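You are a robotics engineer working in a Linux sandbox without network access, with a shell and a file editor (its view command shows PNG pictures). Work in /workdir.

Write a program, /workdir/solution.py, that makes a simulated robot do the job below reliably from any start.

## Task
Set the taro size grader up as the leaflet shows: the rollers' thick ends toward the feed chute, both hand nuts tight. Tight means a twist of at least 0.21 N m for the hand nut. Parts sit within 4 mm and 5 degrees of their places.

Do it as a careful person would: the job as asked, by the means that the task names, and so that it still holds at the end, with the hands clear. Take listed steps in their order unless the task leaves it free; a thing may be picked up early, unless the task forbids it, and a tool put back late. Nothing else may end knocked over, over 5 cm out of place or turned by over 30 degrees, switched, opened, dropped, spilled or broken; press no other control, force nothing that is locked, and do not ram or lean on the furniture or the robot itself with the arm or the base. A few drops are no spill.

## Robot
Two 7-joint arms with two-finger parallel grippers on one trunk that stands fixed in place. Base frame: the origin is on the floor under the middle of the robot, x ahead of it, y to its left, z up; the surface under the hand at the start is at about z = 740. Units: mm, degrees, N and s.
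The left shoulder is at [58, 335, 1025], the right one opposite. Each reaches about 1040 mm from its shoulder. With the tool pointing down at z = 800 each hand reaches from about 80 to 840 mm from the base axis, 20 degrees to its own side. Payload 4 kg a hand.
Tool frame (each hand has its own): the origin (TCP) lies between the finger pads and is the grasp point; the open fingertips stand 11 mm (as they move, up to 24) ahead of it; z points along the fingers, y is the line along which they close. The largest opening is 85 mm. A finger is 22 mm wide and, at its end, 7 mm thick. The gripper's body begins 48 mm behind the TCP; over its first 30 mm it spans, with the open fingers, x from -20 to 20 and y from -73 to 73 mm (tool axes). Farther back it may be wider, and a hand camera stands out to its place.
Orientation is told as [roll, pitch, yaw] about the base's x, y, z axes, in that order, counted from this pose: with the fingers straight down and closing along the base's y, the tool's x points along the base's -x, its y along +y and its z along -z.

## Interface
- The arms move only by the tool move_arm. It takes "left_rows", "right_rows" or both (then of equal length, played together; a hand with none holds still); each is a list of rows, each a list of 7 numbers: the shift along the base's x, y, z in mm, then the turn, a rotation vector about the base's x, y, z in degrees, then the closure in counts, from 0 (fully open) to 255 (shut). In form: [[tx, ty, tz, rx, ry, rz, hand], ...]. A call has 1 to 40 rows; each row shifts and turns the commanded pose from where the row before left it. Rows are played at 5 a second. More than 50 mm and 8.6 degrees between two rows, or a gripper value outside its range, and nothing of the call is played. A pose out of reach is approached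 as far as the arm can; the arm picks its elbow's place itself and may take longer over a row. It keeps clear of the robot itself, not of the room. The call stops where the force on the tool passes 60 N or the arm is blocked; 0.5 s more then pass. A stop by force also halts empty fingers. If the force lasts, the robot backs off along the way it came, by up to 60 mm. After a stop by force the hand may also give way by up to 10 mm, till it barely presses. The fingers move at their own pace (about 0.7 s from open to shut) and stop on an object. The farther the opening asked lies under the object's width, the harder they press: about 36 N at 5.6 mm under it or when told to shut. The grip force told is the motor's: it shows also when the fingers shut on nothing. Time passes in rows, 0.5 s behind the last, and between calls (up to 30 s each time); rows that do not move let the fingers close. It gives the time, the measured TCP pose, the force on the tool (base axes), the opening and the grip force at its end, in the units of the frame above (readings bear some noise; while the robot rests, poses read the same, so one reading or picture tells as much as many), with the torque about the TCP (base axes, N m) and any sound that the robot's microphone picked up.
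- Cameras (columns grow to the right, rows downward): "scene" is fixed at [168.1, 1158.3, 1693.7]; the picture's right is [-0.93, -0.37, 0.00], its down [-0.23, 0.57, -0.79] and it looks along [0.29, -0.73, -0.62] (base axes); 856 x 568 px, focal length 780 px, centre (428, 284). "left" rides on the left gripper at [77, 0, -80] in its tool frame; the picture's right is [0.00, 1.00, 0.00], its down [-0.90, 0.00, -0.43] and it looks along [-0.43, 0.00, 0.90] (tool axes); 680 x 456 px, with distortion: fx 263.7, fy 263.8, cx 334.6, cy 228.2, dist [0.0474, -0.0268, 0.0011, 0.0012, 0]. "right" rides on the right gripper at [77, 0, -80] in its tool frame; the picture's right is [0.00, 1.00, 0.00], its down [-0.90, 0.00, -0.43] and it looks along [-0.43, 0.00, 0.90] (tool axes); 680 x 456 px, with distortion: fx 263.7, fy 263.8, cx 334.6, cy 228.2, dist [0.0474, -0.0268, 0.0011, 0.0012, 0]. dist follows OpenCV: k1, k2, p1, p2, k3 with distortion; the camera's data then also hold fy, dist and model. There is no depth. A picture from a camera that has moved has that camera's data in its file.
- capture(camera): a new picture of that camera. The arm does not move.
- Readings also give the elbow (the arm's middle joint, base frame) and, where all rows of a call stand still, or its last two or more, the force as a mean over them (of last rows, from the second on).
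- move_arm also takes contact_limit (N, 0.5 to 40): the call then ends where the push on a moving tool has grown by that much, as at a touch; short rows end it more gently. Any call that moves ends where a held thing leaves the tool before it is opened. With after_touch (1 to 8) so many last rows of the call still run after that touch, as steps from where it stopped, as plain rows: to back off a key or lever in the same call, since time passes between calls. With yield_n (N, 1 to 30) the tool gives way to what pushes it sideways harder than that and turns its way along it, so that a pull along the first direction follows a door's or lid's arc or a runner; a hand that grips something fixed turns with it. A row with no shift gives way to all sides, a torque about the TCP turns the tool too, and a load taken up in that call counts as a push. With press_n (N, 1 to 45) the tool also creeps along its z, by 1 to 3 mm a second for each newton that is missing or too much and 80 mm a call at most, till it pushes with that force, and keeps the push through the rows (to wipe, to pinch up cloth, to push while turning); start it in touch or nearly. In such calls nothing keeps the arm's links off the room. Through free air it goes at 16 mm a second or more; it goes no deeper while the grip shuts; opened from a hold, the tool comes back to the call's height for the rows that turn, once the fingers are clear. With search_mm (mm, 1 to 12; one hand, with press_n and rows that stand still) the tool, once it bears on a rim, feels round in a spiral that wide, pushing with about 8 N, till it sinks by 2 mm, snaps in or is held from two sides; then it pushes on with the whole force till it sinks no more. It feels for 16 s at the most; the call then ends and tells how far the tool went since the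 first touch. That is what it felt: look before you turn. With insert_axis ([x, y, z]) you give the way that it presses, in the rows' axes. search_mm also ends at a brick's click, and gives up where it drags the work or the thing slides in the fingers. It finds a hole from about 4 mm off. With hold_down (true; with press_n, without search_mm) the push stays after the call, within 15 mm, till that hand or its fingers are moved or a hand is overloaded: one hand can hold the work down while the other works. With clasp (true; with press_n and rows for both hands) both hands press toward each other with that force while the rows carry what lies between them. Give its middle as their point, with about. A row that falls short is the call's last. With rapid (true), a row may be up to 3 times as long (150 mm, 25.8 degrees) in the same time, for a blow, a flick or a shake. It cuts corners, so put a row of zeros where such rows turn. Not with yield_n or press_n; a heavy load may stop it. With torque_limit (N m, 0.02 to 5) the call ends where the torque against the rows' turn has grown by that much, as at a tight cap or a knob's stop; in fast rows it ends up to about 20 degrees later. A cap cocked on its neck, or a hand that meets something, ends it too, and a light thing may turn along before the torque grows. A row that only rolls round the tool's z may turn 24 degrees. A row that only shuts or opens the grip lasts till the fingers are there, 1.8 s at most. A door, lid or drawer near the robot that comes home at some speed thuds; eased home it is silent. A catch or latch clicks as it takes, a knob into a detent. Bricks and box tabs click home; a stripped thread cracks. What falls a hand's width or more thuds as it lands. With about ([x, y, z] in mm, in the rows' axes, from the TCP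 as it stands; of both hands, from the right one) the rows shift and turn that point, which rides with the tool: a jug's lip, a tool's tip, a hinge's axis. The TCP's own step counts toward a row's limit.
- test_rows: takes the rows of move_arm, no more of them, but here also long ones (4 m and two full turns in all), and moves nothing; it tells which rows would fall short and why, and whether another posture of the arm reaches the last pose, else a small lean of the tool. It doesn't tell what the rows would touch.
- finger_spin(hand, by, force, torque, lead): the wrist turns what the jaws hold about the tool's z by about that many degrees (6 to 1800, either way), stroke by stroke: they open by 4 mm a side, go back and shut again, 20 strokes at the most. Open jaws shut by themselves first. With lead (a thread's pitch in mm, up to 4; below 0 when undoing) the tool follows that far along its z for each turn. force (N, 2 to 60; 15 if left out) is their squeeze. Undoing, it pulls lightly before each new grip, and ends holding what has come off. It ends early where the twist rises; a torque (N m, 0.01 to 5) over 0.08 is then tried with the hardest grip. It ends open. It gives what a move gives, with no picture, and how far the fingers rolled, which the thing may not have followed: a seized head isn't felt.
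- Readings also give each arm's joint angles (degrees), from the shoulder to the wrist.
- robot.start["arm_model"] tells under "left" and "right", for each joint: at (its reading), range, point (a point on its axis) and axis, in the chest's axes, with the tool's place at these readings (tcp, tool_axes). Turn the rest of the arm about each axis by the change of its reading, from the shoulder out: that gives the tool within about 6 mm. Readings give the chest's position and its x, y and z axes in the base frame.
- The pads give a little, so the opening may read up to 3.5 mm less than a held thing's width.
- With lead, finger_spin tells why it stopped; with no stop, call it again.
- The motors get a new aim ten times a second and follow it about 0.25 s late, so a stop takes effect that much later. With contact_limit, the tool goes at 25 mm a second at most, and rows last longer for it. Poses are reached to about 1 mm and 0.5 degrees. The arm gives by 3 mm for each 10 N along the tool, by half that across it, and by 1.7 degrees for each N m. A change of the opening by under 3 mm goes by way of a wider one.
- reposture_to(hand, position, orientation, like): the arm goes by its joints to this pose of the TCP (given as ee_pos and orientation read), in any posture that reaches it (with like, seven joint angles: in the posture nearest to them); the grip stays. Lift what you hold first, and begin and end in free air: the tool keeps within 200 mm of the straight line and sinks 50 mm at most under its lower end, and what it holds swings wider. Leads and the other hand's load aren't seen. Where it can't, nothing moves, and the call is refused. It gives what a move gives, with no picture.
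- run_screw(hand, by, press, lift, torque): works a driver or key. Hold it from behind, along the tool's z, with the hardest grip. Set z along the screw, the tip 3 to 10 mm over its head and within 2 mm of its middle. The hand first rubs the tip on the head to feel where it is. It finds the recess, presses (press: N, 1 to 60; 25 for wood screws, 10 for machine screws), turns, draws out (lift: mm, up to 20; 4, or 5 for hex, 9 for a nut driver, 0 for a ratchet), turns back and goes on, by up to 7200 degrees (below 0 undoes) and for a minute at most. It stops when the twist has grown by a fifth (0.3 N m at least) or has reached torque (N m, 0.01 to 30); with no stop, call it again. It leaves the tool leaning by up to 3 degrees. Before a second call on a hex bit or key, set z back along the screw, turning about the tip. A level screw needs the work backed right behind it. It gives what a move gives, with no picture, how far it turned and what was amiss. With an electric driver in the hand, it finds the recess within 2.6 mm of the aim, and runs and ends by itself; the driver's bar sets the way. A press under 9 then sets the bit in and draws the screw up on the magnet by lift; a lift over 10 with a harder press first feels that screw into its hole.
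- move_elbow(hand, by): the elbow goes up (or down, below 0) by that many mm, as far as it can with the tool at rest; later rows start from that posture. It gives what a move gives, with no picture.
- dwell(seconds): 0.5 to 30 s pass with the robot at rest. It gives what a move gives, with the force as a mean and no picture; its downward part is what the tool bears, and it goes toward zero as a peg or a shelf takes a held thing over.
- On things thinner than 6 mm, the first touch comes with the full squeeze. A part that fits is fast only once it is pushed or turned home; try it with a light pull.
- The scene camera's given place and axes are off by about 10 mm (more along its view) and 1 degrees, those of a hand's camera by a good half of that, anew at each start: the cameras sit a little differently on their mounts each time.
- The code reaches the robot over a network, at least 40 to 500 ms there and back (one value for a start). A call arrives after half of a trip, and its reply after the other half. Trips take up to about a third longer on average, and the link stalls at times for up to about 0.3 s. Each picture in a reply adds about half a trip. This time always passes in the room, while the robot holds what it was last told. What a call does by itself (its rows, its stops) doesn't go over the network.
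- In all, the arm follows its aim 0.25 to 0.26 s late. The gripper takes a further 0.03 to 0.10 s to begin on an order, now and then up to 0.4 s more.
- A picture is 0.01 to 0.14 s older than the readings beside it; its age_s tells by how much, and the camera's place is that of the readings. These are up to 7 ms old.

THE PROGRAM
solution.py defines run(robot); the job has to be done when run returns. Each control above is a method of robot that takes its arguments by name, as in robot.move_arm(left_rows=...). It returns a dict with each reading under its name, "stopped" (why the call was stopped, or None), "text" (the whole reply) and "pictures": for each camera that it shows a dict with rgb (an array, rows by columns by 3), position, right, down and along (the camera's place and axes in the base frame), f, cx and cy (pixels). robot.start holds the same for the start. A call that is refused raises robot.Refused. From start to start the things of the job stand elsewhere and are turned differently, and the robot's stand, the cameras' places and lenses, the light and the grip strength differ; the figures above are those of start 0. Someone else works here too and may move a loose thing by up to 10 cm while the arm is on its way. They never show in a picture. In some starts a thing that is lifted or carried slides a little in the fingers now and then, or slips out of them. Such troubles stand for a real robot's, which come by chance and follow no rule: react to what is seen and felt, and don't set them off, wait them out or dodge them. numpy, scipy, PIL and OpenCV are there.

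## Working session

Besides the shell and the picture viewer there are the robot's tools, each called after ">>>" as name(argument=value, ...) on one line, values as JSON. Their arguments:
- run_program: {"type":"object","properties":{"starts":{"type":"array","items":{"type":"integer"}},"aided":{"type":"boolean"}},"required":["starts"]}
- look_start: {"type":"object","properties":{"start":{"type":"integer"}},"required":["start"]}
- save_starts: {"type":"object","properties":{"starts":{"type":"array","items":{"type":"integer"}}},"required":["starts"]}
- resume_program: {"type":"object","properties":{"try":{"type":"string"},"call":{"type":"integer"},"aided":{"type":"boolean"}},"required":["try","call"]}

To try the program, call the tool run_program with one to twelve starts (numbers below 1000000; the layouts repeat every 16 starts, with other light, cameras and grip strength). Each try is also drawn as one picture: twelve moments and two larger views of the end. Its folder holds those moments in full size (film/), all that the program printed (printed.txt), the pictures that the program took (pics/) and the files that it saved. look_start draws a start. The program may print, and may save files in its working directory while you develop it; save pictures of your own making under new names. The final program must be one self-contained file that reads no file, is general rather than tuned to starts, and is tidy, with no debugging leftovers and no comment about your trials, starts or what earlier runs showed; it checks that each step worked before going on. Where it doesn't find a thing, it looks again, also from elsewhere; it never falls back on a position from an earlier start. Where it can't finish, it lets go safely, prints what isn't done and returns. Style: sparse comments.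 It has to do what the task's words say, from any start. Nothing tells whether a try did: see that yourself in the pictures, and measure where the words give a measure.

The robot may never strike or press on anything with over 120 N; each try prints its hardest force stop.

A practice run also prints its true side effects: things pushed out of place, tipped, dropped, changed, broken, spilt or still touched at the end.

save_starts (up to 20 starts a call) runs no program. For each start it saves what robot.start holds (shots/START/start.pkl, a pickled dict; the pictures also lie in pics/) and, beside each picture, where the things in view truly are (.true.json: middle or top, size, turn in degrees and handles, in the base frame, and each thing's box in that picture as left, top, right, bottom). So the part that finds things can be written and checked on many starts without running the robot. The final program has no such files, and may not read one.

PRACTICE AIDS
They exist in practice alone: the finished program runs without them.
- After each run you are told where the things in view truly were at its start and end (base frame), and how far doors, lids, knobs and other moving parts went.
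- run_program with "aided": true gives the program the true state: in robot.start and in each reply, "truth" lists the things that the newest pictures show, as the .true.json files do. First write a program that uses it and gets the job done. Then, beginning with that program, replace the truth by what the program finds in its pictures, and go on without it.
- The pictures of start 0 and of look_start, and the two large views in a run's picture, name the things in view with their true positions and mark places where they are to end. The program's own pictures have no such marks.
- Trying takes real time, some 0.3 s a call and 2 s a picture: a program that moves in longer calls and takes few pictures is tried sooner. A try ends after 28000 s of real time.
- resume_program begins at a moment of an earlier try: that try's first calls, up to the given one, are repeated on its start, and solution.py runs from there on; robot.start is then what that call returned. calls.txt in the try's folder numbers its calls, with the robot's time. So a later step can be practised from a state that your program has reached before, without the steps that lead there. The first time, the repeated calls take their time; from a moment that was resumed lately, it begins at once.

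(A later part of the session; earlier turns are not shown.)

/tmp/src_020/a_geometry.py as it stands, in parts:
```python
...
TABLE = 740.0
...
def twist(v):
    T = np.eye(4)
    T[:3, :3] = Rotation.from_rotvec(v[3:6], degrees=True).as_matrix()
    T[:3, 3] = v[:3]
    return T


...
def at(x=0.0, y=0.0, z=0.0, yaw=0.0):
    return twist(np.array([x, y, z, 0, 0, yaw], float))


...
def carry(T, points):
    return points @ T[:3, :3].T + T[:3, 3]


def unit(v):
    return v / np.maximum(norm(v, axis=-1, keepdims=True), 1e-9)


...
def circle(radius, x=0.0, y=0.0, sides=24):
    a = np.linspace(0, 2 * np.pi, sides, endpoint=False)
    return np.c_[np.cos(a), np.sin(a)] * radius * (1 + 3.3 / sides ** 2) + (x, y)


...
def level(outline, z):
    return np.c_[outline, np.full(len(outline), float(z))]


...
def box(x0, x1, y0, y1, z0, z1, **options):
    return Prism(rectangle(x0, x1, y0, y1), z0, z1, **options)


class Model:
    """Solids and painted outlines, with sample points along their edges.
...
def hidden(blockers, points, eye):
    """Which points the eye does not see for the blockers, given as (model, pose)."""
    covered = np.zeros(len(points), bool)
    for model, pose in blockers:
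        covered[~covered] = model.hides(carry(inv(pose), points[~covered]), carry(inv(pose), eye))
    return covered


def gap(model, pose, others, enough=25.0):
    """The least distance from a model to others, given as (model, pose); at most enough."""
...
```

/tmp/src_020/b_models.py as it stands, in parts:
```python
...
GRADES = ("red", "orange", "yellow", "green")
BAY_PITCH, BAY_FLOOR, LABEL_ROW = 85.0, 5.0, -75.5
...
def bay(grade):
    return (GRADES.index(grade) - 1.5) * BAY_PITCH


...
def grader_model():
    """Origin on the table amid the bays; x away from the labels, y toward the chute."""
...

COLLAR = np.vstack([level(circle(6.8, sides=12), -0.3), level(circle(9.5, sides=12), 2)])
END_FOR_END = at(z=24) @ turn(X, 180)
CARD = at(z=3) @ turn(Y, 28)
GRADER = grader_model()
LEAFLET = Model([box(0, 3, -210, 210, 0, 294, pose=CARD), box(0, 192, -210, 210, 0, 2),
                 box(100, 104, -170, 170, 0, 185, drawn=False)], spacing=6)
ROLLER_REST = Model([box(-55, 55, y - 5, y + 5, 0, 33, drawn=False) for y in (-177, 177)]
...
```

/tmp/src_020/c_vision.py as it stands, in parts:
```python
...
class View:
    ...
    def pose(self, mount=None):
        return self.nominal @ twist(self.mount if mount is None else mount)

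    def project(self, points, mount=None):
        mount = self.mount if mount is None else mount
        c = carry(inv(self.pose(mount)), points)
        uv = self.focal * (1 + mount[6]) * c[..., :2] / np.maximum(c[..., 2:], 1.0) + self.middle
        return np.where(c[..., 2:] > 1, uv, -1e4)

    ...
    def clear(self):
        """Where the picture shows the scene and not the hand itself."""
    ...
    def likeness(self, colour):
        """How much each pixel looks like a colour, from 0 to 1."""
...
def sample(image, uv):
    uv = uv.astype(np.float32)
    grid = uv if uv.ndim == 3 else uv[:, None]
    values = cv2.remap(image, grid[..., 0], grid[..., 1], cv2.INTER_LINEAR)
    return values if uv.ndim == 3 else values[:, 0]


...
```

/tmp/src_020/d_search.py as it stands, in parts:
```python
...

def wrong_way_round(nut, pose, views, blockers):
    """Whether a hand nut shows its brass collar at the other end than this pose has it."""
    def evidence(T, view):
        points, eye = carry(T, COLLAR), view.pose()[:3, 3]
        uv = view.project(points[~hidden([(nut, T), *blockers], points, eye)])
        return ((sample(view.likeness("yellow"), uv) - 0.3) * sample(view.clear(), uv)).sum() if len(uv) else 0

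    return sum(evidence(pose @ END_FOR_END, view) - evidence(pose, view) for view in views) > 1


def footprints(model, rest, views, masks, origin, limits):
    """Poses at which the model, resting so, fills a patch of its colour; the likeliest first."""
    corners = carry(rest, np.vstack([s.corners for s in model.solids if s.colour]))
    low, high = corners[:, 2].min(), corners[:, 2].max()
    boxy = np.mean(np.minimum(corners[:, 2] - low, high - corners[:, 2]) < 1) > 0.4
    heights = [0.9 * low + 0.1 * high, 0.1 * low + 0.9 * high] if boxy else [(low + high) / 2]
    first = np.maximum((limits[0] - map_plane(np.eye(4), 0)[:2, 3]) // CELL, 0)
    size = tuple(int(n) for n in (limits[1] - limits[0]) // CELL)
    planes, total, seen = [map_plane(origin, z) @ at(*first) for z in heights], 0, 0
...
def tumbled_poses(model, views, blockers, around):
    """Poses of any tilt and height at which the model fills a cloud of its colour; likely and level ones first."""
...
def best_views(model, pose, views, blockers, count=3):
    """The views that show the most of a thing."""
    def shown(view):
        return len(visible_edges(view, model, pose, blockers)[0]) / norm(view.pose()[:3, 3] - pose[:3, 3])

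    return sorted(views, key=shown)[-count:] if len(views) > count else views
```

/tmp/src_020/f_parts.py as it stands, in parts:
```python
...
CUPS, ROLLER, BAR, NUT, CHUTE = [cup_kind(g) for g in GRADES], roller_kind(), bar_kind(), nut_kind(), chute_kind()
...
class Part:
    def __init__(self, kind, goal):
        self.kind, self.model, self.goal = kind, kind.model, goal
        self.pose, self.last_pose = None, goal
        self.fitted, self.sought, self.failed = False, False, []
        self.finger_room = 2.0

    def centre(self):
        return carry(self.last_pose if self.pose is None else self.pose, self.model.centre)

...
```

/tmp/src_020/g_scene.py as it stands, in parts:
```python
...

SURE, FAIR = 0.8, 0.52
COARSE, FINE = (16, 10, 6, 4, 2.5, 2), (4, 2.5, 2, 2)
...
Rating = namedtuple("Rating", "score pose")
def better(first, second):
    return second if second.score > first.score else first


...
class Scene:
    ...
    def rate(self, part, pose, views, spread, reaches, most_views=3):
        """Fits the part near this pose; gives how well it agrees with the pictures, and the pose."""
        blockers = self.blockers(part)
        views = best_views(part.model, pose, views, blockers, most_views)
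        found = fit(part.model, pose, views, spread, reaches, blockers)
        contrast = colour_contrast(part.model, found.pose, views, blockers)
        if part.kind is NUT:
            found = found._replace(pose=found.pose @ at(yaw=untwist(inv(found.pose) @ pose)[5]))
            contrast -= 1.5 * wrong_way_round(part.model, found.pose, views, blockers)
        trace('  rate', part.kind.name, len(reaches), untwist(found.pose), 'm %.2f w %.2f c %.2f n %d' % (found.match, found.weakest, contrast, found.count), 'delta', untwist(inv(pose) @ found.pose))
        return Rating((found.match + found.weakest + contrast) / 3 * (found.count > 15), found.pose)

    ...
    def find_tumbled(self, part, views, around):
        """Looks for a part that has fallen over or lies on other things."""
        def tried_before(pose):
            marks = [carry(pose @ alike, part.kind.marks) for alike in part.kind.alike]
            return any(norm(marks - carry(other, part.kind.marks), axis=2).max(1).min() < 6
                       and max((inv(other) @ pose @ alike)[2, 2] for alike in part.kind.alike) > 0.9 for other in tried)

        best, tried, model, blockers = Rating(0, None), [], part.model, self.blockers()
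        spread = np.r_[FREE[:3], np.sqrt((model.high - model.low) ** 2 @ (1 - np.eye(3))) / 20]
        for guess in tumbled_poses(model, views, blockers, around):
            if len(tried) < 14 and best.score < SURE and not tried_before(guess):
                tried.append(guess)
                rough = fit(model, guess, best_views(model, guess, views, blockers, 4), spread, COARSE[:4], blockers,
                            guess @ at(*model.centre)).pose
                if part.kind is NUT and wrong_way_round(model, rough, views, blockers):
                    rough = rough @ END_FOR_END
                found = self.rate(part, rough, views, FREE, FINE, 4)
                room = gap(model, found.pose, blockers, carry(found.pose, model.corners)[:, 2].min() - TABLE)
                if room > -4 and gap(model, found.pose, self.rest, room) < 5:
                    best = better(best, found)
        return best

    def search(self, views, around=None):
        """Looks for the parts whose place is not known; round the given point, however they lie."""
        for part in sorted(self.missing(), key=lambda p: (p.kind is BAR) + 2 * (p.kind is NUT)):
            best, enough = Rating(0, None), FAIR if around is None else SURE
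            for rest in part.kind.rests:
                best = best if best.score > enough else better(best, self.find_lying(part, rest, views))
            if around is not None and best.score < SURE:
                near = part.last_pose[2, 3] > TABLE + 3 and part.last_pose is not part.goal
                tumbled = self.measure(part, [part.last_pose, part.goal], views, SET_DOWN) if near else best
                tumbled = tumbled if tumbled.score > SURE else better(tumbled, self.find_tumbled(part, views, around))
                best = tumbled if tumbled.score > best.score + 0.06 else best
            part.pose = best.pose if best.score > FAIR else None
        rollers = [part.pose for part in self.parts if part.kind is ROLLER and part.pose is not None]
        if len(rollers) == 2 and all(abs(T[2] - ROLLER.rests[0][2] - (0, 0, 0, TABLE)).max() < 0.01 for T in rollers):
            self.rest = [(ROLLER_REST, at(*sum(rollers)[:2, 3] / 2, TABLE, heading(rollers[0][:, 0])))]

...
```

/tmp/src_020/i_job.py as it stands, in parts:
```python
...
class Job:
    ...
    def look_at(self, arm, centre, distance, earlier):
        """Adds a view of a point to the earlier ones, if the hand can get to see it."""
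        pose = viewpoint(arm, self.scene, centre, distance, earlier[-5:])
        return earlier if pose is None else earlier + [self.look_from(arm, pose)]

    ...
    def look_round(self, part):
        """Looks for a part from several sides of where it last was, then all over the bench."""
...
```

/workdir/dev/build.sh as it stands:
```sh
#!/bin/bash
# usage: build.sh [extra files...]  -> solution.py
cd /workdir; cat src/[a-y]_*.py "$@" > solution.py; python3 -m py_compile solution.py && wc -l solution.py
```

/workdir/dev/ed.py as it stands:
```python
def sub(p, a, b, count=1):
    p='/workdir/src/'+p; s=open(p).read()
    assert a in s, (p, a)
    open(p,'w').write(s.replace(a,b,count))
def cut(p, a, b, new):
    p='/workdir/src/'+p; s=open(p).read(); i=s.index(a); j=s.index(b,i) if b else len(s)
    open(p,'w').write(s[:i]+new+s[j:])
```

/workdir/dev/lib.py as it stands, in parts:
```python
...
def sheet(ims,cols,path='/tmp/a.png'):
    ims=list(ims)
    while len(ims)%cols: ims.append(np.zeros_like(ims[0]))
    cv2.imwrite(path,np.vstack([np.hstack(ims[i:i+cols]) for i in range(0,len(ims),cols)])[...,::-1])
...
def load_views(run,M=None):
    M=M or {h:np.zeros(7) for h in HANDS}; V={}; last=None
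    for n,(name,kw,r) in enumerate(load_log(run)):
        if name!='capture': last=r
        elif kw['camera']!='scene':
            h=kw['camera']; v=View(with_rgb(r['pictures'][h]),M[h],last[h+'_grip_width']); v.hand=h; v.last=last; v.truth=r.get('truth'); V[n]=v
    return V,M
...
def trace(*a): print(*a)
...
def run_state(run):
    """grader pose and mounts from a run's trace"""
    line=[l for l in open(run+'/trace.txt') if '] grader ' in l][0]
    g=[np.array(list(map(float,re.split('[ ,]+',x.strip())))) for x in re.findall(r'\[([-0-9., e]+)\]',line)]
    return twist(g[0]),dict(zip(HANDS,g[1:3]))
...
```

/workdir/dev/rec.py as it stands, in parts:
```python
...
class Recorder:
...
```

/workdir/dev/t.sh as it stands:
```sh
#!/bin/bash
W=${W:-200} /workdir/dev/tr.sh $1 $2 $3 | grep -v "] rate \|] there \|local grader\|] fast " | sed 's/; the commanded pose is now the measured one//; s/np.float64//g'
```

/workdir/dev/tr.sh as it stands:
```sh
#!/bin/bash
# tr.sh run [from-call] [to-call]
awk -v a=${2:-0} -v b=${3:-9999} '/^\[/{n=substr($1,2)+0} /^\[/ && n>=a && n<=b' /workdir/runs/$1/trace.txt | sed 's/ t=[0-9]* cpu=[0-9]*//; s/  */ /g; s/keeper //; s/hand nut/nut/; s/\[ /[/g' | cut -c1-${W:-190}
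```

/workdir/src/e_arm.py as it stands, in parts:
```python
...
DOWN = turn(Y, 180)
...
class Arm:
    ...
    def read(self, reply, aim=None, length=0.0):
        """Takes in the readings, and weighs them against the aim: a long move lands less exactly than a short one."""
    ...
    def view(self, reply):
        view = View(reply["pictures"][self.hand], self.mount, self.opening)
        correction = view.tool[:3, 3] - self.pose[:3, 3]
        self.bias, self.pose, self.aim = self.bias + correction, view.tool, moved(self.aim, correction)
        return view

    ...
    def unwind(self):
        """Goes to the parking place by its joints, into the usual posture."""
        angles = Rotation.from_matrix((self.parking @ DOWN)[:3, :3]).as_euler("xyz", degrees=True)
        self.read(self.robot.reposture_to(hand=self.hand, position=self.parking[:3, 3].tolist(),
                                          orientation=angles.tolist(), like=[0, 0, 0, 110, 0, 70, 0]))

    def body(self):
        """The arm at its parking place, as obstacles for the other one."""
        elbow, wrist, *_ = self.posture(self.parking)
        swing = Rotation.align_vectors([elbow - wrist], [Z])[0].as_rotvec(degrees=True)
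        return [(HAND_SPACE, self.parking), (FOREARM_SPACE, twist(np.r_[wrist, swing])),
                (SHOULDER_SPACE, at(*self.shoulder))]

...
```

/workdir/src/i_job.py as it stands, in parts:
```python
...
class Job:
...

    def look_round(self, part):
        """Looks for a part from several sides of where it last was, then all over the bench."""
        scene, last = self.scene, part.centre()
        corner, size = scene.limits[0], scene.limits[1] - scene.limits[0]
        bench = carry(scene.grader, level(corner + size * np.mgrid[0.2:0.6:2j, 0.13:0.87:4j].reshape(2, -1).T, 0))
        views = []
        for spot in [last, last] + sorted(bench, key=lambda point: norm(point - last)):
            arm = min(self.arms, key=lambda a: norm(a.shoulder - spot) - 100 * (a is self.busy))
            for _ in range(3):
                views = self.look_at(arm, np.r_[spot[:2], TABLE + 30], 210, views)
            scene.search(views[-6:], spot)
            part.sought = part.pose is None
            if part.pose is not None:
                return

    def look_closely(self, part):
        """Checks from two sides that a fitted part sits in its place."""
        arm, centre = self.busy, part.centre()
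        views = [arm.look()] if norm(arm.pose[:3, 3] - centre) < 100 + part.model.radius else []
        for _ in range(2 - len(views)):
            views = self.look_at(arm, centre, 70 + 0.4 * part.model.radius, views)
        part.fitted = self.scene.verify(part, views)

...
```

```bash
cd /workdir; dev/t.sh 021_start54 482 493 | cut -c1-200; grep -E "^\[(48[2-9]|49[0-3]) " runs/021_start54/trace.txt | grep rate | awk '{print}' | cut -c1-150 | tail -50; echo; grep -E "^\[(33[7-9]|34[0-9]|350) " runs/021_start51/trace.txt | grep rate | cut -c1-150 | tail -30
```

```text
[493] FOUND nut (array([622.67, -81.11, 742.53]), array([-0.05, -0.99, -0.13]), False)
[493] SETBACK no grasp reaches it
[493 t=1382 cpu=218]   rate hand nut 6 [ 521.43 -130.32  851.61   -4.06  -27.72  -13.88] m 0.10 w 0.02 c 0.00 n 302 delta [-0.6   1.79 -0.11 -0.57 -0.
[493 t=1382 cpu=219]   rate hand nut 6 [ 628.96 -161.76  871.49   -1.46    1.14    0.03] m 0.26 w 0.18 c 0.07 n 184 delta [ 4.03 -7.72 -3.81 -1.46  1.
[493 t=1382 cpu=221]   rate hand nut 4 [ 631.56 -121.62  744.15 -130.09    9.27  117.23] m 0.64 w 0.44 c 0.66 n 127 delta [-0.65  0.23  0.    0.56  2.
[493 t=1382 cpu=221]   rate hand nut 4 [ 632.48 -120.68  742.29  -69.53  -73.68   65.  ] m 0.62 w 0.40 c 0.69 n 135 delta [ 0.48  1.32  0.01  1.9  -3.
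[493 t=1382 cpu=221]   rate hand nut 4 [ 632.07 -120.9   741.53   68.63  -72.34  -67.81] m 0.64 w 0.41 c 0.64 n 135 delta [-1.26 -0.89  1.27 -2.9   7.
[493 t=1382 cpu=222]   rate hand nut 4 [ 631.67 -121.78  744.62 -132.56   13.57  116.91] m 0.64 w 0.46 c 0.68 n 129 delta [-1.31 -0.7   0.07 -2.1   2.
[493 t=1382 cpu=222]   rate hand nut 4 [ 629.48 -114.09  751.04   73.69  -69.83  -65.5 ] m 0.63 w 0.43 c 0.57 n 176 delta [-0.47  2.59  0.97 -0.03 -5.
[493 t=1382 cpu=223]   rate hand nut 4 [631.52 -81.52 743.57  -3.25 -93.95   0.24] m 0.65 w 0.49 c 0.59 n 122 delta [-0.33  0.36 -0.12  0.79 -0.24  0.
[493 t=1382 cpu=223]   rate hand nut 4 [631.8  -81.57 745.77  72.71 -76.98 -64.69] m 0.65 w 0.39 c 0.63 n 149 delta [-0.48  0.59 -0.09  1.82  1.59  0.
[493 t=1382 cpu=224]   rate hand nut 4 [ 636.08 -119.99  741.59  139.14   19.42 -104.93] m 0.50 w 0.35 c -0.83 n 76 delta [-2.24  3.17 -0.07 13.07 11.
[493 t=1382 cpu=224]   rate hand nut 4 [ 628.82 -113.72  752.22    0.21  -93.3     0.41] m 0.68 w 0.56 c 0.54 n 198 delta [-0.13 -0.3   0.5  -1.14  1.
[493 t=1382 cpu=225]   rate hand nut 4 [ 635.61 -119.11  742.47   89.4   -68.34  -55.42] m 0.50 w 0.31 c 0.71 n 70 delta [  3.5    3.08   0.2   11.67 
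[493 t=1382 cpu=225]   rate hand nut 4 [ 632.24  -85.1   745.12 -135.05    9.2   106.35] m 0.64 w 0.49 c 0.65 n 119 delta [ 0.09 -0.2  -0.24 -6.44  5.
[493 t=1382 cpu=226]   rate hand nut 4 [632.07 -80.48 743.77 -74.94 -76.45  70.02] m 0.69 w 0.53 c 0.65 n 122 delta [-0.69 -0.07 -0.6  -2.9   2.18  0.
[493 t=1382 cpu=226]   rate hand nut 4 [633.86 -76.13 744.8  127.61  23.41 -99.72] m 0.56 w 0.46 c 0.55 n 110 delta [-4.04  0.61  0.29  4.59  8.59 -0.
[493 t=1382 cpu=226]   rate hand nut 4 [ 627.95 -120.77  727.4    -3.6    -9.01   35.55] m 0.59 w 0.51 c 0.50 n 128 delta [ 2.92 -2.3   0.5  -5.27 -6.

[350 t=814 cpu=170]   rate hand nut 6 [587.74 -67.61 759.   159.2   83.99  -0.  ] m 0.78 w 0.69 c -1.00 n 300 delta [ 0.74  1.75  0.    0.   -0.   -0.
[350 t=814 cpu=170]   rate hand nut 6 [515.27  -7.93 865.9    9.89 -28.68  48.66] m 0.13 w 0.06 c -0.00 n 300 delta [-9.59  5.67  1.2  -3.07 -1.24 -0.
[350 t=814 cpu=171]   rate hand nut 6 [ 622.66 -149.39  875.04   -0.07   -0.15    0.07] m 0.14 w 0.11 c 0.02 n 138 delta [-1.32  3.79 -0.26 -0.07 -0.1
[350 t=814 cpu=173]   rate hand nut 4 [632.3  -75.79 737.38   1.74 -91.63   1.52] m 0.51 w 0.27 c 0.43 n 146 delta [ 0.16  1.42 -1.16  1.57 -4.56  0. 
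[350 t=814 cpu=174]   rate hand nut 4 [630.12 -73.74 738.51  68.47 -61.75 -64.73] m 0.52 w 0.29 c 0.38 n 152 delta [-1.99  0.49  0.86 -1.81  4.25 -0. 
[350 t=814 cpu=174]   rate hand nut 4 [ 630.79 -116.46  748.49  -72.02  -74.19   63.33] m 0.63 w 0.48 c 0.51 n 155 delta [-0.18 -2.42 -0.23 -7.85 -0.6
[350 t=814 cpu=175]   rate hand nut 4 [ 631.92 -117.59  747.69 -133.23    7.03  113.73] m 0.61 w 0.36 c 0.51 n 146 delta [ -0.05  -1.41  -1.52 -10.49 
[350 t=814 cpu=175]   rate hand nut 4 [628.77 -97.41 786.35  69.17 -68.82 -69.47] m 0.50 w 0.26 c 0.58 n 261 delta [ 1.77  1.48  0.24 -0.85 -4.36 -0. 
[350 t=814 cpu=176]   rate hand nut 4 [ 630.46 -113.88  750.62  129.48   -8.63 -120.25] m 0.65 w 0.51 c 0.46 n 181 delta [-0.41 -1.1  -0.35 -2.52  0.5
[350 t=814 cpu=176]   rate hand nut 4 [ 632.89  -74.24  735.25  120.94   27.5  -111.67] m 0.50 w 0.33 c 0.38 n 143 delta [ 1.22  2.97 -0.98  5.12  7.0
[350 t=814 cpu=176]   rate hand nut 4 [ 627.29 -120.93  746.39 -117.74   27.81  108.1 ] m 0.53 w 0.35 c 0.42 n 166 delta [ 1.07 -0.09 -0.12 -2.75 -0.8
[350 t=814 cpu=177]   rate hand nut 4 [ 633.16  -79.93  739.22 -138.35   10.42  114.21] m 0.55 w 0.42 c 0.49 n 148 delta [-1.45 -0.04 -1.79  0.25  8.8
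[350 t=814 cpu=177]   rate hand nut 4 [630.25 -73.9  738.39 -64.28 -69.33  76.64] m 0.52 w 0.34 c 0.37 n 214 delta [ 0.27  1.06  0.69  4.57  1.29 -0. 
[350 t=814 cpu=178]   rate hand nut 4 [633.02 -81.4  736.18 -82.52 -52.81  47.18] m 0.46 w 0.28 c 0.34 n 124 delta [ 0.47 -0.87 -0.47 -4.92 -1.59 -0. 
[350 t=814 cpu=178]   rate hand nut 4 [628.56 -95.42 787.25 -64.33 -78.9   71.92] m 0.36 w 0.26 c 0.61 n 213 delta [-1.73  0.04  0.14  1.41  7.28  0.0
[350 t=814 cpu=179]   rate hand nut 4 [630.25 -90.63 785.27  74.07 -74.06 -70.57] m 0.46 w 0.25 c 0.49 n 262 delta [-0.02  2.1  -0.57  1.17 -1.85 -0. 
[350 t=814 cpu=179]   rate hand nut 4 [629.38 -94.95 776.1  -69.85 -66.92  67.45] m 0.51 w 0.42 c 0.55 n 266 delta [ 0.14  0.31 -0.17 -0.15 -1.27  0. 
```

```bash
cd /workdir; cat > dev/xun.py <<'E'
def run(robot):
    job = Job(Recorder(robot)); arm = job.arms[0]; r = job.robot
    J = lambda: [round(x) for x in r.last['left_joint angles']]
    print(J())
    for pos, like in (((500, 350, 1060), [0, 15, 0, 95, 0, 70, 0]), ((350, 400, 1000), [0, 0, 0, 110, 0, 70, 0])):
        rep = r.reposture_to(hand='left', position=list(pos), orientation=[0, 0, 180], like=like)
        print(J(), rep['text'][:300].split('\n')[0])
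E
dev/build.sh dev/rec.py dev/xun.py
```

```text
2105 solution.py
```

>>> resume_program(try="021_start51", call=9, aided=true)

```text
start 51: the program crashed; ended at 20 s after 0 calls; force stops 0; side effects: none; picture: runs/022_start51/film.png
truly, at the start (base frame, mm): green grade cup middle [625.0, -270.0, 768.0], turned -115.0 degrees; yellow grade cup middle [460.0, -391.0, 768.0], turned -119.0 degrees; orange grade cup middle [768.0, -429.0, 768.0], turned 49.0 degrees; red grade cup middle [419.0, -207.0, 768.0], turned -9.0 degrees; stepped roller middle [477.0, 67.0, 770.0], turned -91.0 degrees; keeper bar middle [513.0, 339.0, 745.0], turned 79.0 degrees; stepped roller middle [549.0, 66.0, 770.0], turned -91.0 degrees; keeper bar middle [565.0, 454.0, 745.0], turned 132.0 degrees; feed chute middle [717.0, 415.0, 766.0], turned -143.0 degrees; hand nut middle [383.0, 173.0, 749.0], turned 172.0 degrees; hand nut middle [876.0, 247.0, 749.0], turned 77.0 degrees; roller rest middle [512.0, 66.0, 756.0], turned -91.0 degrees
truly, at the end (base frame, mm): green grade cup middle [625.0, -270.0, 768.0], turned -115.0 degrees; yellow grade cup middle [460.0, -391.0, 768.0], turned -119.0 degrees; orange grade cup middle [768.0, -429.0, 768.0], turned 49.0 degrees; red grade cup middle [419.0, -207.0, 768.0], turned -9.0 degrees; stepped roller middle [477.0, 67.0, 770.0], turned -91.0 degrees; keeper bar middle [513.0, 339.0, 745.0], turned 79.0 degrees; stepped roller middle [549.0, 66.0, 770.0], turned -91.0 degrees; keeper bar middle [565.0, 454.0, 745.0], turned 132.0 degrees; feed chute middle [717.0, 415.0, 766.0], turned -143.0 degrees; hand nut middle [383.0, 173.0, 749.0], turned 172.0 degrees; hand nut middle [876.0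, 247.0, 749.0], turned 77.0 degrees; roller rest middle [512.0, 66.0, 756.0], turned -91.0 degrees
Traceback (most recent call last):
  File "solution.py", line 2100, in run
    job = Job(Recorder(robot)); arm = job.arms[0]; r = job.robot
  File "solution.py", line 1674, in __init__
    self.arms = [Arm(robot, hand) for hand in HANDS]
                 ~~~^^^^^^^^^^^^^
  File "solution.py", line 810, in __init__
    self.view(start)
    ~~~~~~~~~^^^^^^^
  File "solution.py", line 831, in view
    view = View(reply["pictures"][self.hand], self.mount, self.opening)
                ~~~~~~~~~~~~~~~~~^^^^^^^^^^^
KeyError: 'left'
```

```bash
cd /workdir; cat > dev/tn2.py <<'E'
exec(open('/workdir/dev/lib.py').read())
run='runs/021_start51'
g,M=run_state(run)
V,M=load_views(run,M)
def crop(v,c,s=70):
    uv=v.project(np.array([c],float))[0]
    im=np.clip(v.rgb*170,0,255).astype(np.uint8)
    lk=cv2.cvtColor((v.likeness('yellow')*255).astype(np.uint8),cv2.COLOR_GRAY2RGB)
    return np.vstack([cv2.resize(cv2.getRectSubPix(i,(s,s),tuple(map(float,uv))),(280,280),interpolation=cv2.INTER_CUBIC) for i in (im,lk)])
def ev(T,view,blockers=()):
    points, eye = carry(T, COLLAR), view.pose()[:3, 3]
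    uv = view.project(points[~hidden([(NUT.model, T), *blockers], points, eye)])
    return (round(float(((sample(view.likeness("yellow"), uv) - 0.3) * sample(view.clear(), uv)).sum()),1),len(uv)) if len(uv) else 0
T=twist(np.array([587.74,-67.61,759,159.2,83.99,0]))
ims=[]
for n in V:
    if 336<n<351 or 470<n<479: ims.append(crop(V[n],(588,-67,750))); print(n,ev(T,V[n]),ev(T@END_FOR_END,V[n]))
sheet(ims,6)
E
OMP_NUM_THREADS=1 python3 dev/tn2.py; grep -E "^\[(33[7-9]|34[0-9]|350) " runs/021_start51/trace.txt | grep rate | cut -c1-150 | head -20
cat > dev/xun.py <<'E'
def run(robot):
    for pos, like in (((500, 350, 1060), [0, 15, 0, 95, 0, 70, 0]), ((350, 400, 1000), [0, 0, 0, 110, 0, 70, 0])):
        rep = robot.reposture_to(hand='left', position=list(pos), orientation=[0, 0, 180], like=like)
        print([round(x) for x in rep['left_joint angles']], rep['t'], rep['text'][:300].split('\n')[0])
E
dev/build.sh dev/xun.py
```

```text
342 (2.5, 21) 0
345 (-4.7, 20) 0
350 (-6.0, 22) 0
471 (9.2, 24) 0
473 (3.6, 22) 0
478 (3.0, 21) 0
[350 t=814 cpu=170]   rate hand nut 6 [587.74 -67.61 759.   159.2   83.99  -0.  ] m 0.78 w 0.69 c -1.00 n 300 delta [ 0.74  1.75  0.    0.   -0.   -0.
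[350 t=814 cpu=170]   rate hand nut 6 [515.27  -7.93 865.9    9.89 -28.68  48.66] m 0.13 w 0.06 c -0.00 n 300 delta [-9.59  5.67  1.2  -3.07 -1.24 -0.
[350 t=814 cpu=171]   rate hand nut 6 [ 622.66 -149.39  875.04   -0.07   -0.15    0.07] m 0.14 w 0.11 c 0.02 n 138 delta [-1.32  3.79 -0.26 -0.07 -0.1
[350 t=814 cpu=173]   rate hand nut 4 [632.3  -75.79 737.38   1.74 -91.63   1.52] m 0.51 w 0.27 c 0.43 n 146 delta [ 0.16  1.42 -1.16  1.57 -4.56  0. 
[350 t=814 cpu=174]   rate hand nut 4 [630.12 -73.74 738.51  68.47 -61.75 -64.73] m 0.52 w 0.29 c 0.38 n 152 delta [-1.99  0.49  0.86 -1.81  4.25 -0. 
[350 t=814 cpu=174]   rate hand nut 4 [ 630.79 -116.46  748.49  -72.02  -74.19   63.33] m 0.63 w 0.48 c 0.51 n 155 delta [-0.18 -2.42 -0.23 -7.85 -0.6
[350 t=814 cpu=175]   rate hand nut 4 [ 631.92 -117.59  747.69 -133.23    7.03  113.73] m 0.61 w 0.36 c 0.51 n 146 delta [ -0.05  -1.41  -1.52 -10.49 
[350 t=814 cpu=175]   rate hand nut 4 [628.77 -97.41 786.35  69.17 -68.82 -69.47] m 0.50 w 0.26 c 0.58 n 261 delta [ 1.77  1.48  0.24 -0.85 -4.36 -0. 
[350 t=814 cpu=176]   rate hand nut 4 [ 630.46 -113.88  750.62  129.48   -8.63 -120.25] m 0.65 w 0.51 c 0.46 n 181 delta [-0.41 -1.1  -0.35 -2.52  0.5
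[350 t=814 cpu=176]   rate hand nut 4 [ 632.89  -74.24  735.25  120.94   27.5  -111.67] m 0.50 w 0.33 c 0.38 n 143 delta [ 1.22  2.97 -0.98  5.12  7.0
[350 t=814 cpu=176]   rate hand nut 4 [ 627.29 -120.93  746.39 -117.74   27.81  108.1 ] m 0.53 w 0.35 c 0.42 n 166 delta [ 1.07 -0.09 -0.12 -2.75 -0.8
[350 t=814 cpu=177]   rate hand nut 4 [ 633.16  -79.93  739.22 -138.35   10.42  114.21] m 0.55 w 0.42 c 0.49 n 148 delta [-1.45 -0.04 -1.79  0.25  8.8
[350 t=814 cpu=177]   rate hand nut 4 [630.25 -73.9  738.39 -64.28 -69.33  76.64] m 0.52 w 0.34 c 0.37 n 214 delta [ 0.27  1.06  0.69  4.57  1.29 -0. 
[350 t=814 cpu=178]   rate hand nut 4 [633.02 -81.4  736.18 -82.52 -52.81  47.18] m 0.46 w 0.28 c 0.34 n 124 delta [ 0.47 -0.87 -0.47 -4.92 -1.59 -0. 
[350 t=814 cpu=178]   rate hand nut 4 [628.56 -95.42 787.25 -64.33 -78.9   71.92] m 0.36 w 0.26 c 0.61 n 213 delta [-1.73  0.04  0.14  1.41  7.28  0.0
[350 t=814 cpu=179]   rate hand nut 4 [630.25 -90.63 785.27  74.07 -74.06 -70.57] m 0.46 w 0.25 c 0.49 n 262 delta [-0.02  2.1  -0.57  1.17 -1.85 -0. 
[350 t=814 cpu=179]   rate hand nut 4 [629.38 -94.95 776.1  -69.85 -66.92  67.45] m 0.51 w 0.42 c 0.55 n 266 delta [ 0.14  0.31 -0.17 -0.15 -1.27  0. 
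2072 solution.py
```

View /tmp/a.png

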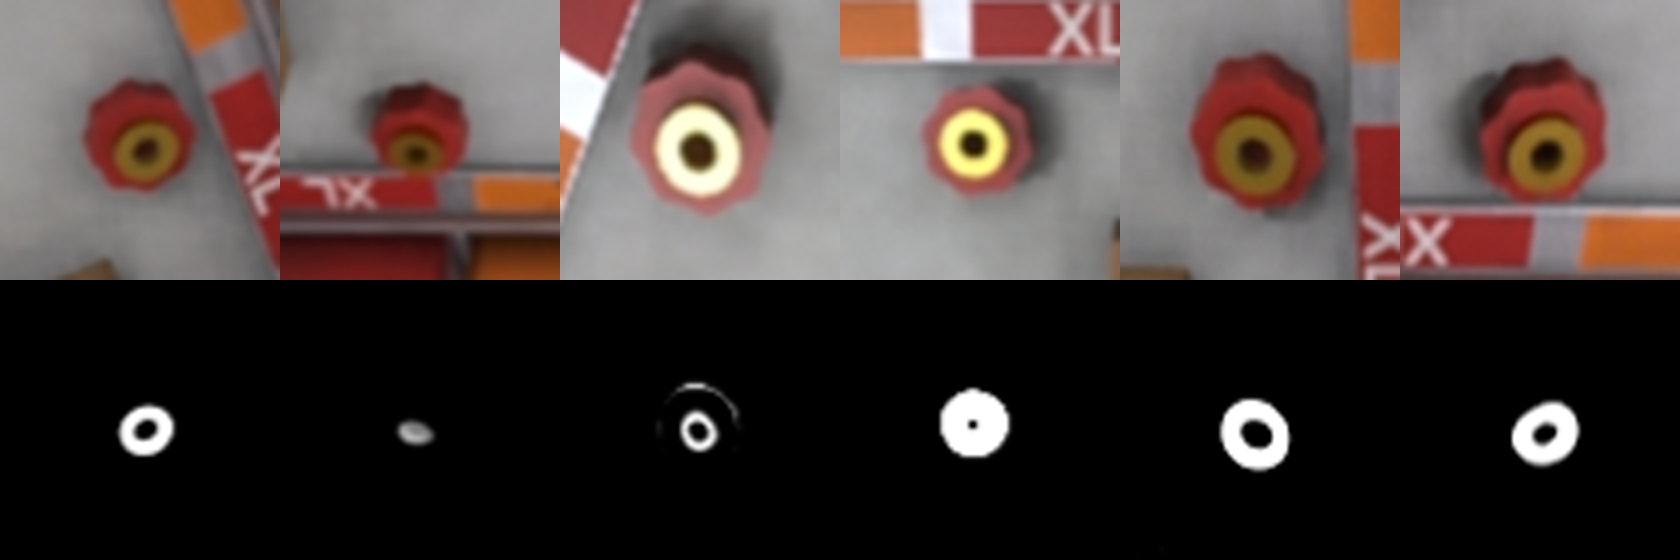

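>>> resume_program(try="021_start51", call=9, aided=true)

```text
start 51: the program ran to its end; ended at 28 s after 2 calls; force stops 0; side effects: none; picture: runs/023_start51/film.png
truly, at the start (base frame, mm): green grade cup middle [625.0, -270.0, 768.0], turned -115.0 degrees; yellow grade cup middle [460.0, -391.0, 768.0], turned -119.0 degrees; orange grade cup middle [768.0, -429.0, 768.0], turned 49.0 degrees; red grade cup middle [419.0, -207.0, 768.0], turned -9.0 degrees; stepped roller middle [477.0, 67.0, 770.0], turned -91.0 degrees; keeper bar middle [513.0, 339.0, 745.0], turned 79.0 degrees; stepped roller middle [549.0, 66.0, 770.0], turned -91.0 degrees; keeper bar middle [565.0, 454.0, 745.0], turned 132.0 degrees; feed chute middle [717.0, 415.0, 766.0], turned -143.0 degrees; hand nut middle [383.0, 173.0, 749.0], turned 172.0 degrees; hand nut middle [876.0, 247.0, 749.0], turned 77.0 degrees; roller rest middle [512.0, 66.0, 756.0], turned -91.0 degrees
truly, at the end (base frame, mm): green grade cup middle [625.0, -270.0, 768.0], turned -115.0 degrees; yellow grade cup middle [460.0, -391.0, 768.0], turned -119.0 degrees; orange grade cup middle [768.0, -429.0, 768.0], turned 49.0 degrees; red grade cup middle [419.0, -207.0, 768.0], turned -9.0 degrees; stepped roller middle [477.0, 67.0, 770.0], turned -91.0 degrees; keeper bar middle [513.0, 339.0, 745.0], turned 79.0 degrees; stepped roller middle [549.0, 66.0, 770.0], turned -91.0 degrees; keeper bar middle [565.0, 454.0, 745.0], turned 132.0 degrees; feed chute middle [717.0, 415.0, 766.0], turned -143.0 degrees; hand nut middle [383.0, 173.0, 749.0], turned 172.0 degrees; hand nut middle [876.0, 247.0, 749.0], turned 77.0 degrees; roller rest middle [512.0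, 66.0, 756.0], turned -91.0 degrees
[6, 18, 12, 83, -4, 80, 6] 25.4 t: 25.4
[-3, 2, 11, 114, 0, 64, 15] 27.6 t: 27.6
```

```bash
cd /workdir; cat > /tmp/e.py <<'E'
exec(open('/workdir/dev/ed.py').read())
cut('e_arm.py','''        angles = Rotation.from_matrix((self.parking @ DOWN)''','''    def body(self)''','''        for position in ([500, self.side * 350, 1060], self.parking[:3, 3].tolist()):
            self.read(self.robot.reposture_to(hand=self.hand, position=position, orientation=[0, 0, 180],
                                              like=[0, 10, 0, 100, 0, 70, 0]))

''')
sub('b_models.py','''COLLAR = np.vstack([level(circle(6.8, sides=12), -0.3), level(circle(9.5, sides=12), 2)])
''','''COLLAR = np.vstack([level(circle(6.8, sides=12), -0.3), level(circle(9.3, sides=12), 2)])
COLLAR_NORMALS = np.vstack([np.tile(-Z, (12, 1)), unit(level(circle(1, sides=12), 0))])
''')
sub('b_models.py','''GRADER = grader_model()
''','''GRADER = grader_model()
LABELS = [Model([box(-10, 10, -37, 37, 0, 0.5, pose=at(LABEL_ROW, bay(g), BAY_FLOOR), colour=g)]) for g in GRADES]
''')
cut('d_search.py','def wrong_way_round','def footprints','''def brass_seen(nut, pose, views, blockers):
    """From -1 to 1, how brassy rather than red the nut's collar looks; 0.3 where it is hidden."""
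    points, normals, votes = carry(pose, COLLAR), COLLAR_NORMALS @ pose[:3, :3].T, [0.3] * 4
    for view in views:
        eye, uv = view.pose()[:3, 3], view.project(points)
        facing = (unit(eye - points) * normals).sum(1) > 0.35
        shown = facing & (sample(view.clear(), uv) > 0) & ~hidden([(nut, pose), *blockers], points, eye)
        votes += list(np.clip(sample(view.rgb, uv)[shown] @ (-5, 12.5, -7.5), -1, 1))
    return np.mean(votes)


def collar_fits(nut, pose, views, blockers):
    """Whether a hand nut has its collar where this pose has it, and not at the other end."""
    here, there = (brass_seen(nut, T, views, blockers) for T in (pose, pose @ END_FOR_END))
    return here > max(there - 0.1, 0.1)


''')
sub('g_scene.py','contrast -= 1.5 * wrong_way_round(part.model, found.pose, views, blockers)','contrast -= 0 if collar_fits(part.model, found.pose, views, blockers) else 1.5')
sub('g_scene.py','if part.kind is NUT and wrong_way_round(model, rough, views, blockers):','if part.kind is NUT and not collar_fits(model, rough, views, blockers):')
sub('g_scene.py','for guess in tumbled_poses(model, views, blockers, around):','for guess in tumbled_poses(model, views, blockers + [(label, self.grader) for label in LABELS], around):')
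sub('g_scene.py','''                room = gap(model, found.pose, blockers, carry(found.pose, model.corners)[:, 2].min() - TABLE)
                if room > -4 and gap(model, found.pose, self.rest, room) < 5:
''','''                room = min(gap(model, found.pose, blockers), carry(found.pose, model.corners)[:, 2].min() - TABLE)
                if room > -4 and min(gap(model, found.pose, self.rest), room) < 5:
''')
sub('g_scene.py','''            part.pose = best.pose if best.score > FAIR else None
''','''            part.score, part.pose = best if best.score > FAIR else (0, None)
''')
sub('f_parts.py','''        self.pose, self.last_pose = None, goal
''','''        self.pose, self.last_pose, self.score = None, goal, 0
''')
cut('i_job.py','''    def look_round(self, part):''','''    def look_closely''','''    def look_round(self, part):
        """Looks for a part from several sides of where it last was, then all over the bench.

        After a dead end, a poor likeness is taken only if there is no better one.
        """
        scene, last = self.scene, part.centre()
        corner, size = scene.limits[0], scene.limits[1] - scene.limits[0]
        bench = carry(scene.grader, level(corner + size * np.mgrid[0.2:0.6:2j, 0.13:0.87:4j].reshape(2, -1).T, 0))
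        views, best = [], Rating(0, None)
        for spot in [last, last] + sorted(bench, key=lambda point: norm(point - last)):
            arm = min(self.arms, key=lambda a: norm(a.shoulder - spot) - 100 * (a is self.busy))
            part.pose = best.pose
            for _ in range(3):
                views = self.look_at(arm, np.r_[spot[:2], TABLE + 30], 210, views)
            part.pose = None
            scene.search(views[-6:], spot)
            best = better(best, Rating(part.score, part.pose))
            if best.score > (GOOD if self.dead_ends == 1 else FAIR):
                break
        part.pose, part.sought = best.pose, best.pose is None

''')
sub('g_scene.py','SURE, FAIR = 0.8, 0.52','SURE, GOOD, FAIR = 0.8, 0.7, 0.52')
E
python3 /tmp/e.py
cat > dev/tn3.py <<'E'
exec(open('/workdir/dev/lib.py').read())
import sys
# collar evidence for every good nut rating in a run
for run in sys.argv[1:]:
    run='runs/'+run
    g,M=run_state(run); V,M=load_views(run,M); seen=set(); out=[]
    for l in open(run+'/trace.txt'):
        m=re.match(r'\[(\d+) .*rate hand nut \d \[([^]]*)\] m ([.\d]+) w ([.\d]+) c ([-.\d]+) n (\d+)',l)
        if not m or float(m[3])<0.68 or int(m[1]) in seen: continue
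        n=int(m[1]); seen.add(n); T=twist(np.array(list(map(float,m[2].split()))))
        ks=[k for k in V if k<=n]; ks=ks if n<72 else ks[-max(1,round(int(m[6])/100)):]
        vs=best_views(NUT.model,T,[V[k] for k in ks],[(GRADER,g)])
        a,b=(brass_seen(NUT.model,P,vs,[(GRADER,g)]) for P in (T,T@END_FOR_END))
        out.append('%d:up%+.0f %.2f/%.2f%s'%(n,T[2,2],a,b,'' if collar_fits(NUT.model,T,vs,[(GRADER,g)]) else ' NO'))
    print(run[5:],' | '.join(out),flush=True)
E
(OMP_NUM_THREADS=1 python3 dev/tn3.py 021_start51 021_start54 021_start55 020_start58 020_start64 020_start68 > /tmp/o0 2>&1 &  OMP_NUM_THREADS=1 python3 dev/tn3.py 021_start56 021_start57 021_start65 020_start67 020_start69 019_start59 > /tmp/o1 2>&1; wait); cat /tmp/o0 /tmp/o1
```

```text
021_start51 71:up+1 0.30/-0.89 | 318:up+1 0.30/-0.89 | 323:up+1 0.30/-0.72 | 350:up-1 0.57/0.30 | 354:up+1 0.30/-0.68 | 379:up-0 0.56/-0.53 | 381:up-0 0.64/0.12 | 406:up+0 0.78/0.30 | 409:up+0 0.24/-0.55 | 428:up+1 -0.03/-0.42 NO | 430:up+1 0.30/-0.69 | 468:up+1 0.30/-0.85 | 478:up-1 0.73/0.30 | 485:up-1 0.82/0.30 | 522:up+0 0.19/-0.75 | 526:up+0 0.30/-0.68 | 553:up+1 0.30/-0.68 | 562:up+1 0.30/-0.73 | 589:up+1 0.30/-0.84 | 597:up+1 0.30/-0.84 | 636:up+1 0.30/-0.82
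021_start54 50:up+1 0.30/-0.88 | 392:up+1 0.30/-0.73 | 414:up+1 0.30/-0.89 | 417:up+1 0.30/-0.72 | 457:up+1 0.30/-0.84 | 463:up+1 0.30/-0.69 | 493:up-0 -0.24/-0.21 NO | 513:up-0 0.30/0.30 | 523:up-0 -0.23/0.03 NO
021_start55 48:up+1 0.30/-0.88 | 323:up+1 0.30/-0.71 | 347:up-0 0.29/-0.52 | 349:up-0 0.30/-0.56 | 383:up+0 0.49/-0.54 | 387:up+0 0.30/-0.64 | 409:up+1 0.30/-0.68 | 415:up+1 0.30/-0.73 | 449:up+1 0.30/-0.84 | 453:up+1 0.30/-0.73 | 482:up+1 0.30/-0.74 | 485:up+1 0.30/-0.71 | 508:up+1 0.30/-0.70 | 511:up+1 0.30/-0.73 | 544:up+1 0.30/-0.85 | 552:up+1 0.30/-0.70 | 588:up+1 0.30/-0.80
020_start58 48:up+1 0.30/-0.88 | 338:up+1 0.30/-0.71 | 362:up+1 0.30/-0.85 | 364:up+1 0.30/-0.72 | 380:up+1 0.30/-0.70 | 386:up+1 0.30/-0.71 | 420:up+1 0.30/-0.84 | 428:up+1 0.30/-0.81 | 466:up+1 0.30/-0.81
020_start64 48:up+1 0.30/-0.88 | 300:up+1 0.30/-0.71 | 326:up+1 0.30/-0.85 | 332:up+1 0.30/-0.69 | 359:up+1 0.30/-0.85 | 365:up+1 0.30/-0.83 | 441:up+1 0.30/-0.70
020_start68 49:up+1 0.30/-0.90 | 319:up+1 0.30/-0.69 | 347:up+1 0.30/-0.85 | 353:up+1 0.30/-0.71 | 383:up+1 0.30/-0.85 | 389:up+1 0.30/-0.83 | 430:up+1 0.30/-0.71
021_start56 48:up+1 0.30/-0.89 | 307:up+1 0.30/-0.73 | 324:up+1 0.30/-0.89 | 327:up+1 0.30/-0.73 | 356:up+1 0.30/-0.89 | 359:up+1 0.30/-0.73 | 383:up+1 0.30/-0.83 | 387:up+1 0.30/-0.69 | 412:up-0 0.60/-0.56 | 417:up+0 0.30/-0.55 | 442:up+0 0.66/-0.33 | 444:up+0 0.30/-0.65 | 467:up+1 0.30/-0.68 | 471:up+1 0.30/-0.69 | 500:up+1 0.30/-0.84 | 508:up+1 0.30/-0.85 | 555:up+1 0.30/-0.82
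021_start57 50:up+1 0.30/-0.89 | 307:up+1 0.30/-0.73 | 328:up+1 0.30/-0.89 | 332:up+1 0.30/-0.71 | 364:up+1 0.30/-0.84 | 367:up+1 0.30/-0.69 | 392:up-0 0.30/-0.61 | 399:up-0 0.30/-0.62 | 419:up+1 0.30/-0.68 | 424:up+1 0.30/-0.69 | 459:up+1 0.30/-0.84 | 467:up+1 0.30/-0.84 | 507:up+1 0.30/-0.83
021_start65 48:up+1 0.30/-0.88 | 293:up+1 0.30/-0.73 | 318:up-1 0.38/0.30 | 326:up-1 0.72/0.30 | 348:up+0 0.77/-0.46 | 351:up-0 0.30/-0.69 | 369:up+1 0.30/-0.69 | 373:up+1 0.30/-0.69 | 397:up+1 0.30/-0.83 | 399:up+1 0.30/-0.68 | 423:up-1 0.55/0.30 | 427:up-1 0.72/0.30 | 452:up+0 0.63/-0.56 | 455:up+0 0.30/-0.63 | 476:up+1 0.30/-0.69 | 480:up+1 0.30/-0.73 | 512:up+1 0.30/-0.84 | 520:up+1 0.30/-0.81 | 559:up+1 0.30/-0.83
020_start67 50:up+1 0.30/-0.89 | 294:up+1 0.30/-0.69 | 317:up+1 0.30/-0.82 | 319:up+1 0.30/-0.68 | 336:up+1 0.30/-0.68 | 346:up+1 0.30/-0.88 | 348:up+1 0.30/-0.71 | 376:up+1 0.30/-0.85 | 382:up+1 0.30/-0.83 | 422:up+1 0.30/-0.72
020_start69 48:up+1 0.30/-0.88 | 364:up+1 0.30/-0.69 | 394:up+1 0.30/-0.84 | 399:up+1 0.30/-0.73 | 423:up+1 0.30/-0.73 | 425:up+1 0.30/-0.72 | 462:up+1 0.30/-0.85 | 470:up+1 0.30/-0.71 | 506:up+1 0.30/-0.84
019_start59 48:up+1 0.30/-0.88 | 303:up+1 0.30/-0.69 | 329:up+1 0.30/-0.83 | 333:up+1 0.30/-0.69 | 359:up+1 0.30/-0.84 | 369:up+1 0.30/-0.66 | 408:up+1 0.30/-0.72
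```

```bash
cd /workdir; cat > /tmp/e.py <<'E'
exec(open('/workdir/dev/ed.py').read())
cut('d_search.py','def brass_seen','def footprints','''def brass_seen(nut, pose, views, blockers):
    """From -1 to 1, how brassy rather than red the nut's collar looks; 0 where it is hidden."""
    points, normals, votes = carry(pose, COLLAR), COLLAR_NORMALS @ pose[:3, :3].T, [0] * 4
    for view in views:
        eye, uv = view.pose()[:3, 3], view.project(points)
        facing = (unit(eye - points) * normals).sum(1) > 0.35
        shown = facing & (sample(view.clear(), uv) > 0) & ~hidden([(nut, pose), *blockers], points, eye)
        votes += list(np.clip(sample(view.rgb, uv)[shown] @ (-5, 12.5, -7.5), -1, 1))
    return np.mean(votes)


def collar_fits(nut, pose, views, blockers):
    """Whether a hand nut has its collar where this pose has it, and not at the other end."""
    return brass_seen(nut, pose, views, blockers) > brass_seen(nut, pose @ END_FOR_END, views, blockers) + 0.1


''')
E
python3 /tmp/e.py
(OMP_NUM_THREADS=1 python3 dev/tn3.py 021_start51 021_start54 021_start55  > /tmp/o0 2>&1 &  OMP_NUM_THREADS=1 python3 dev/tn3.py 021_start56 021_start65 019_start51 > /tmp/o1 2>&1; wait); cat /tmp/o0 /tmp/o1 | tr '|' '\n' | grep -vE "up\+1 0.00/-0.[6-9].\s*$" | tr '\n' '|' | cut -c1-3000
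cat > dev/tn4.py <<'E'
exec(open('/workdir/dev/lib.py').read())
def trace(*a): pass
for run,lo,hi,c in [('021_start51',337,350,(517,-14,860)),('021_start54',482,493,(509,-129,860)),('021_start54',494,501,(622,-81,742)),('021_start54',502,513,(622,-121,742)),('021_start56',399,412,(516,15,760)),('021_start57',381,392,(498,-51,860))]:
    g,M=run_state('runs/'+run); V,M=load_views('runs/'+run,M)
    sc=Scene({'left':g,'right':g}); sc.limits=np.array([[-450,-700],[300,700.]])
    for p in sc.parts:
        if p is not sc.steps[3][1]: p.pose=p.goal if p.kind is not CHUTE else at(0,-900,740)
    sc.search([V[n] for n in V if lo<=n<=hi],np.array(c,float))
    p=sc.steps[3][1]; print(run,lo,'FOUND',None if p.pose is None else (p.centre(),p.pose[:3,2],round(p.score,2)),flush=True)
E
echo; OMP_NUM_THREADS=1 python3 dev/tn4.py
```

```text
 350:up-1 0.55/0.00 | 379:up-0 0.41/-0.58 | 381:up-0 0.49/-0.03 | 406:up+0 0.75/0.00 | 409:up+0 0.00/-0.61 | 428:up+1 -0.20/-0.56 | 478:up-1 0.70/0.00 | 485:up-1 0.75/0.00 | 522:up+0 0.10/-0.79 | 526:up+0 0.00/-0.75 | 493:up-0 -0.37/-0.30 NO | 513:up-0 0.00/0.00 NO | 523:up-0 -0.38/-0.14 NO| 347:up-0 0.22/-0.59 | 349:up-0 0.00/-0.61 | 383:up+0 0.45/-0.63 | 387:up+0 0.00/-0.71 | 412:up-0 0.56/-0.65 | 417:up+0 0.00/-0.61 | 442:up+0 0.62/-0.42 | 444:up+0 0.00/-0.72 | 318:up-1 0.34/0.00 | 326:up-1 0.65/0.00 | 348:up+0 0.72/-0.51 | 351:up-0 0.00/-0.76 | 423:up-1 0.49/0.00 | 427:up-1 0.65/0.00 | 452:up+0 0.54/-0.60 | 455:up+0 0.00/-0.70 |019_start51 72:up+1 -0.19/-0.86 | 360:up-0 0.52/-0.10 | 363:up+0 0.00/0.52 NO | 384:up+0 -0.22/0.53 NO | 386:up+0 0.00/0.75 NO | 406:up+1 0.00/0.75 NO | 411:up+1 0.00/0.65 NO | 448:up+1 0.00/0.60 NO | 451:up+1 0.00/0.51 NO | 468:up+1 0.00/0.59 NO | 471:up+1 0.00/0.50 NO | 497:up+1 0.00/0.50 NO | 499:up+1 0.00/0.51 NO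 | 530:up+1 0.00/0.62 NO | 532:up+1 0.00/0.55 NO | 556:up+1 0.00/0.58 NO | 558:up+1 0.00/0.54 NO | 584:up+1 0.00/0.60 NO | 587:up+1 0.00/0.56 NO | 613:up+1 0.00/0.50 NO | 615:up+1 0.00/0.52 NO | 640:up+1 0.00/0.60 NO | 644:up+1 0.00/0.51 NO | 666:up+1 0.00/0.63 NO | 670:up+1 0.00/0.52 NO | 695:up+1 0.00/0.60 NO | 698:up+1 0.00/0.55 NO | 724:up+1 0.00/0.59 NO | 726:up+1 0.00/0.52 NO | 752:up+1 0.00/0.50 NO | 754:up+1 0.00/0.54 NO | 775:up+1 0.00/0.63 NO | 778:up+1 0.00/0.53 NO | 802:up+1 0.00/0.51 NO | 804:up+1 0.00/0.52 NO|

021_start51 337 FOUND (array([587.99, -67.66, 747.88]), array([-0.  , -0.04, -1.  ]), np.float64(0.72))
021_start54 482 FOUND (array([653.7 , -72.49, 791.55]), array([-0.04,  1.  , -0.02]), np.float64(0.56))
021_start54 494 FOUND None
021_start54 502 FOUND (array([670.84, -71.27, 773.73]), array([ 0.01,  1.  , -0.  ]), np.float64(0.8))
021_start56 399 FOUND (array([516.25,  15.45, 759.42]), array([ 0.4 ,  0.92, -0.  ]), np.float64(0.78))
021_start57 381 FOUND (array([476.06, 119.39, 753.79]), array([-0.78, -0.63, -0.01]), np.float64(0.89))
```

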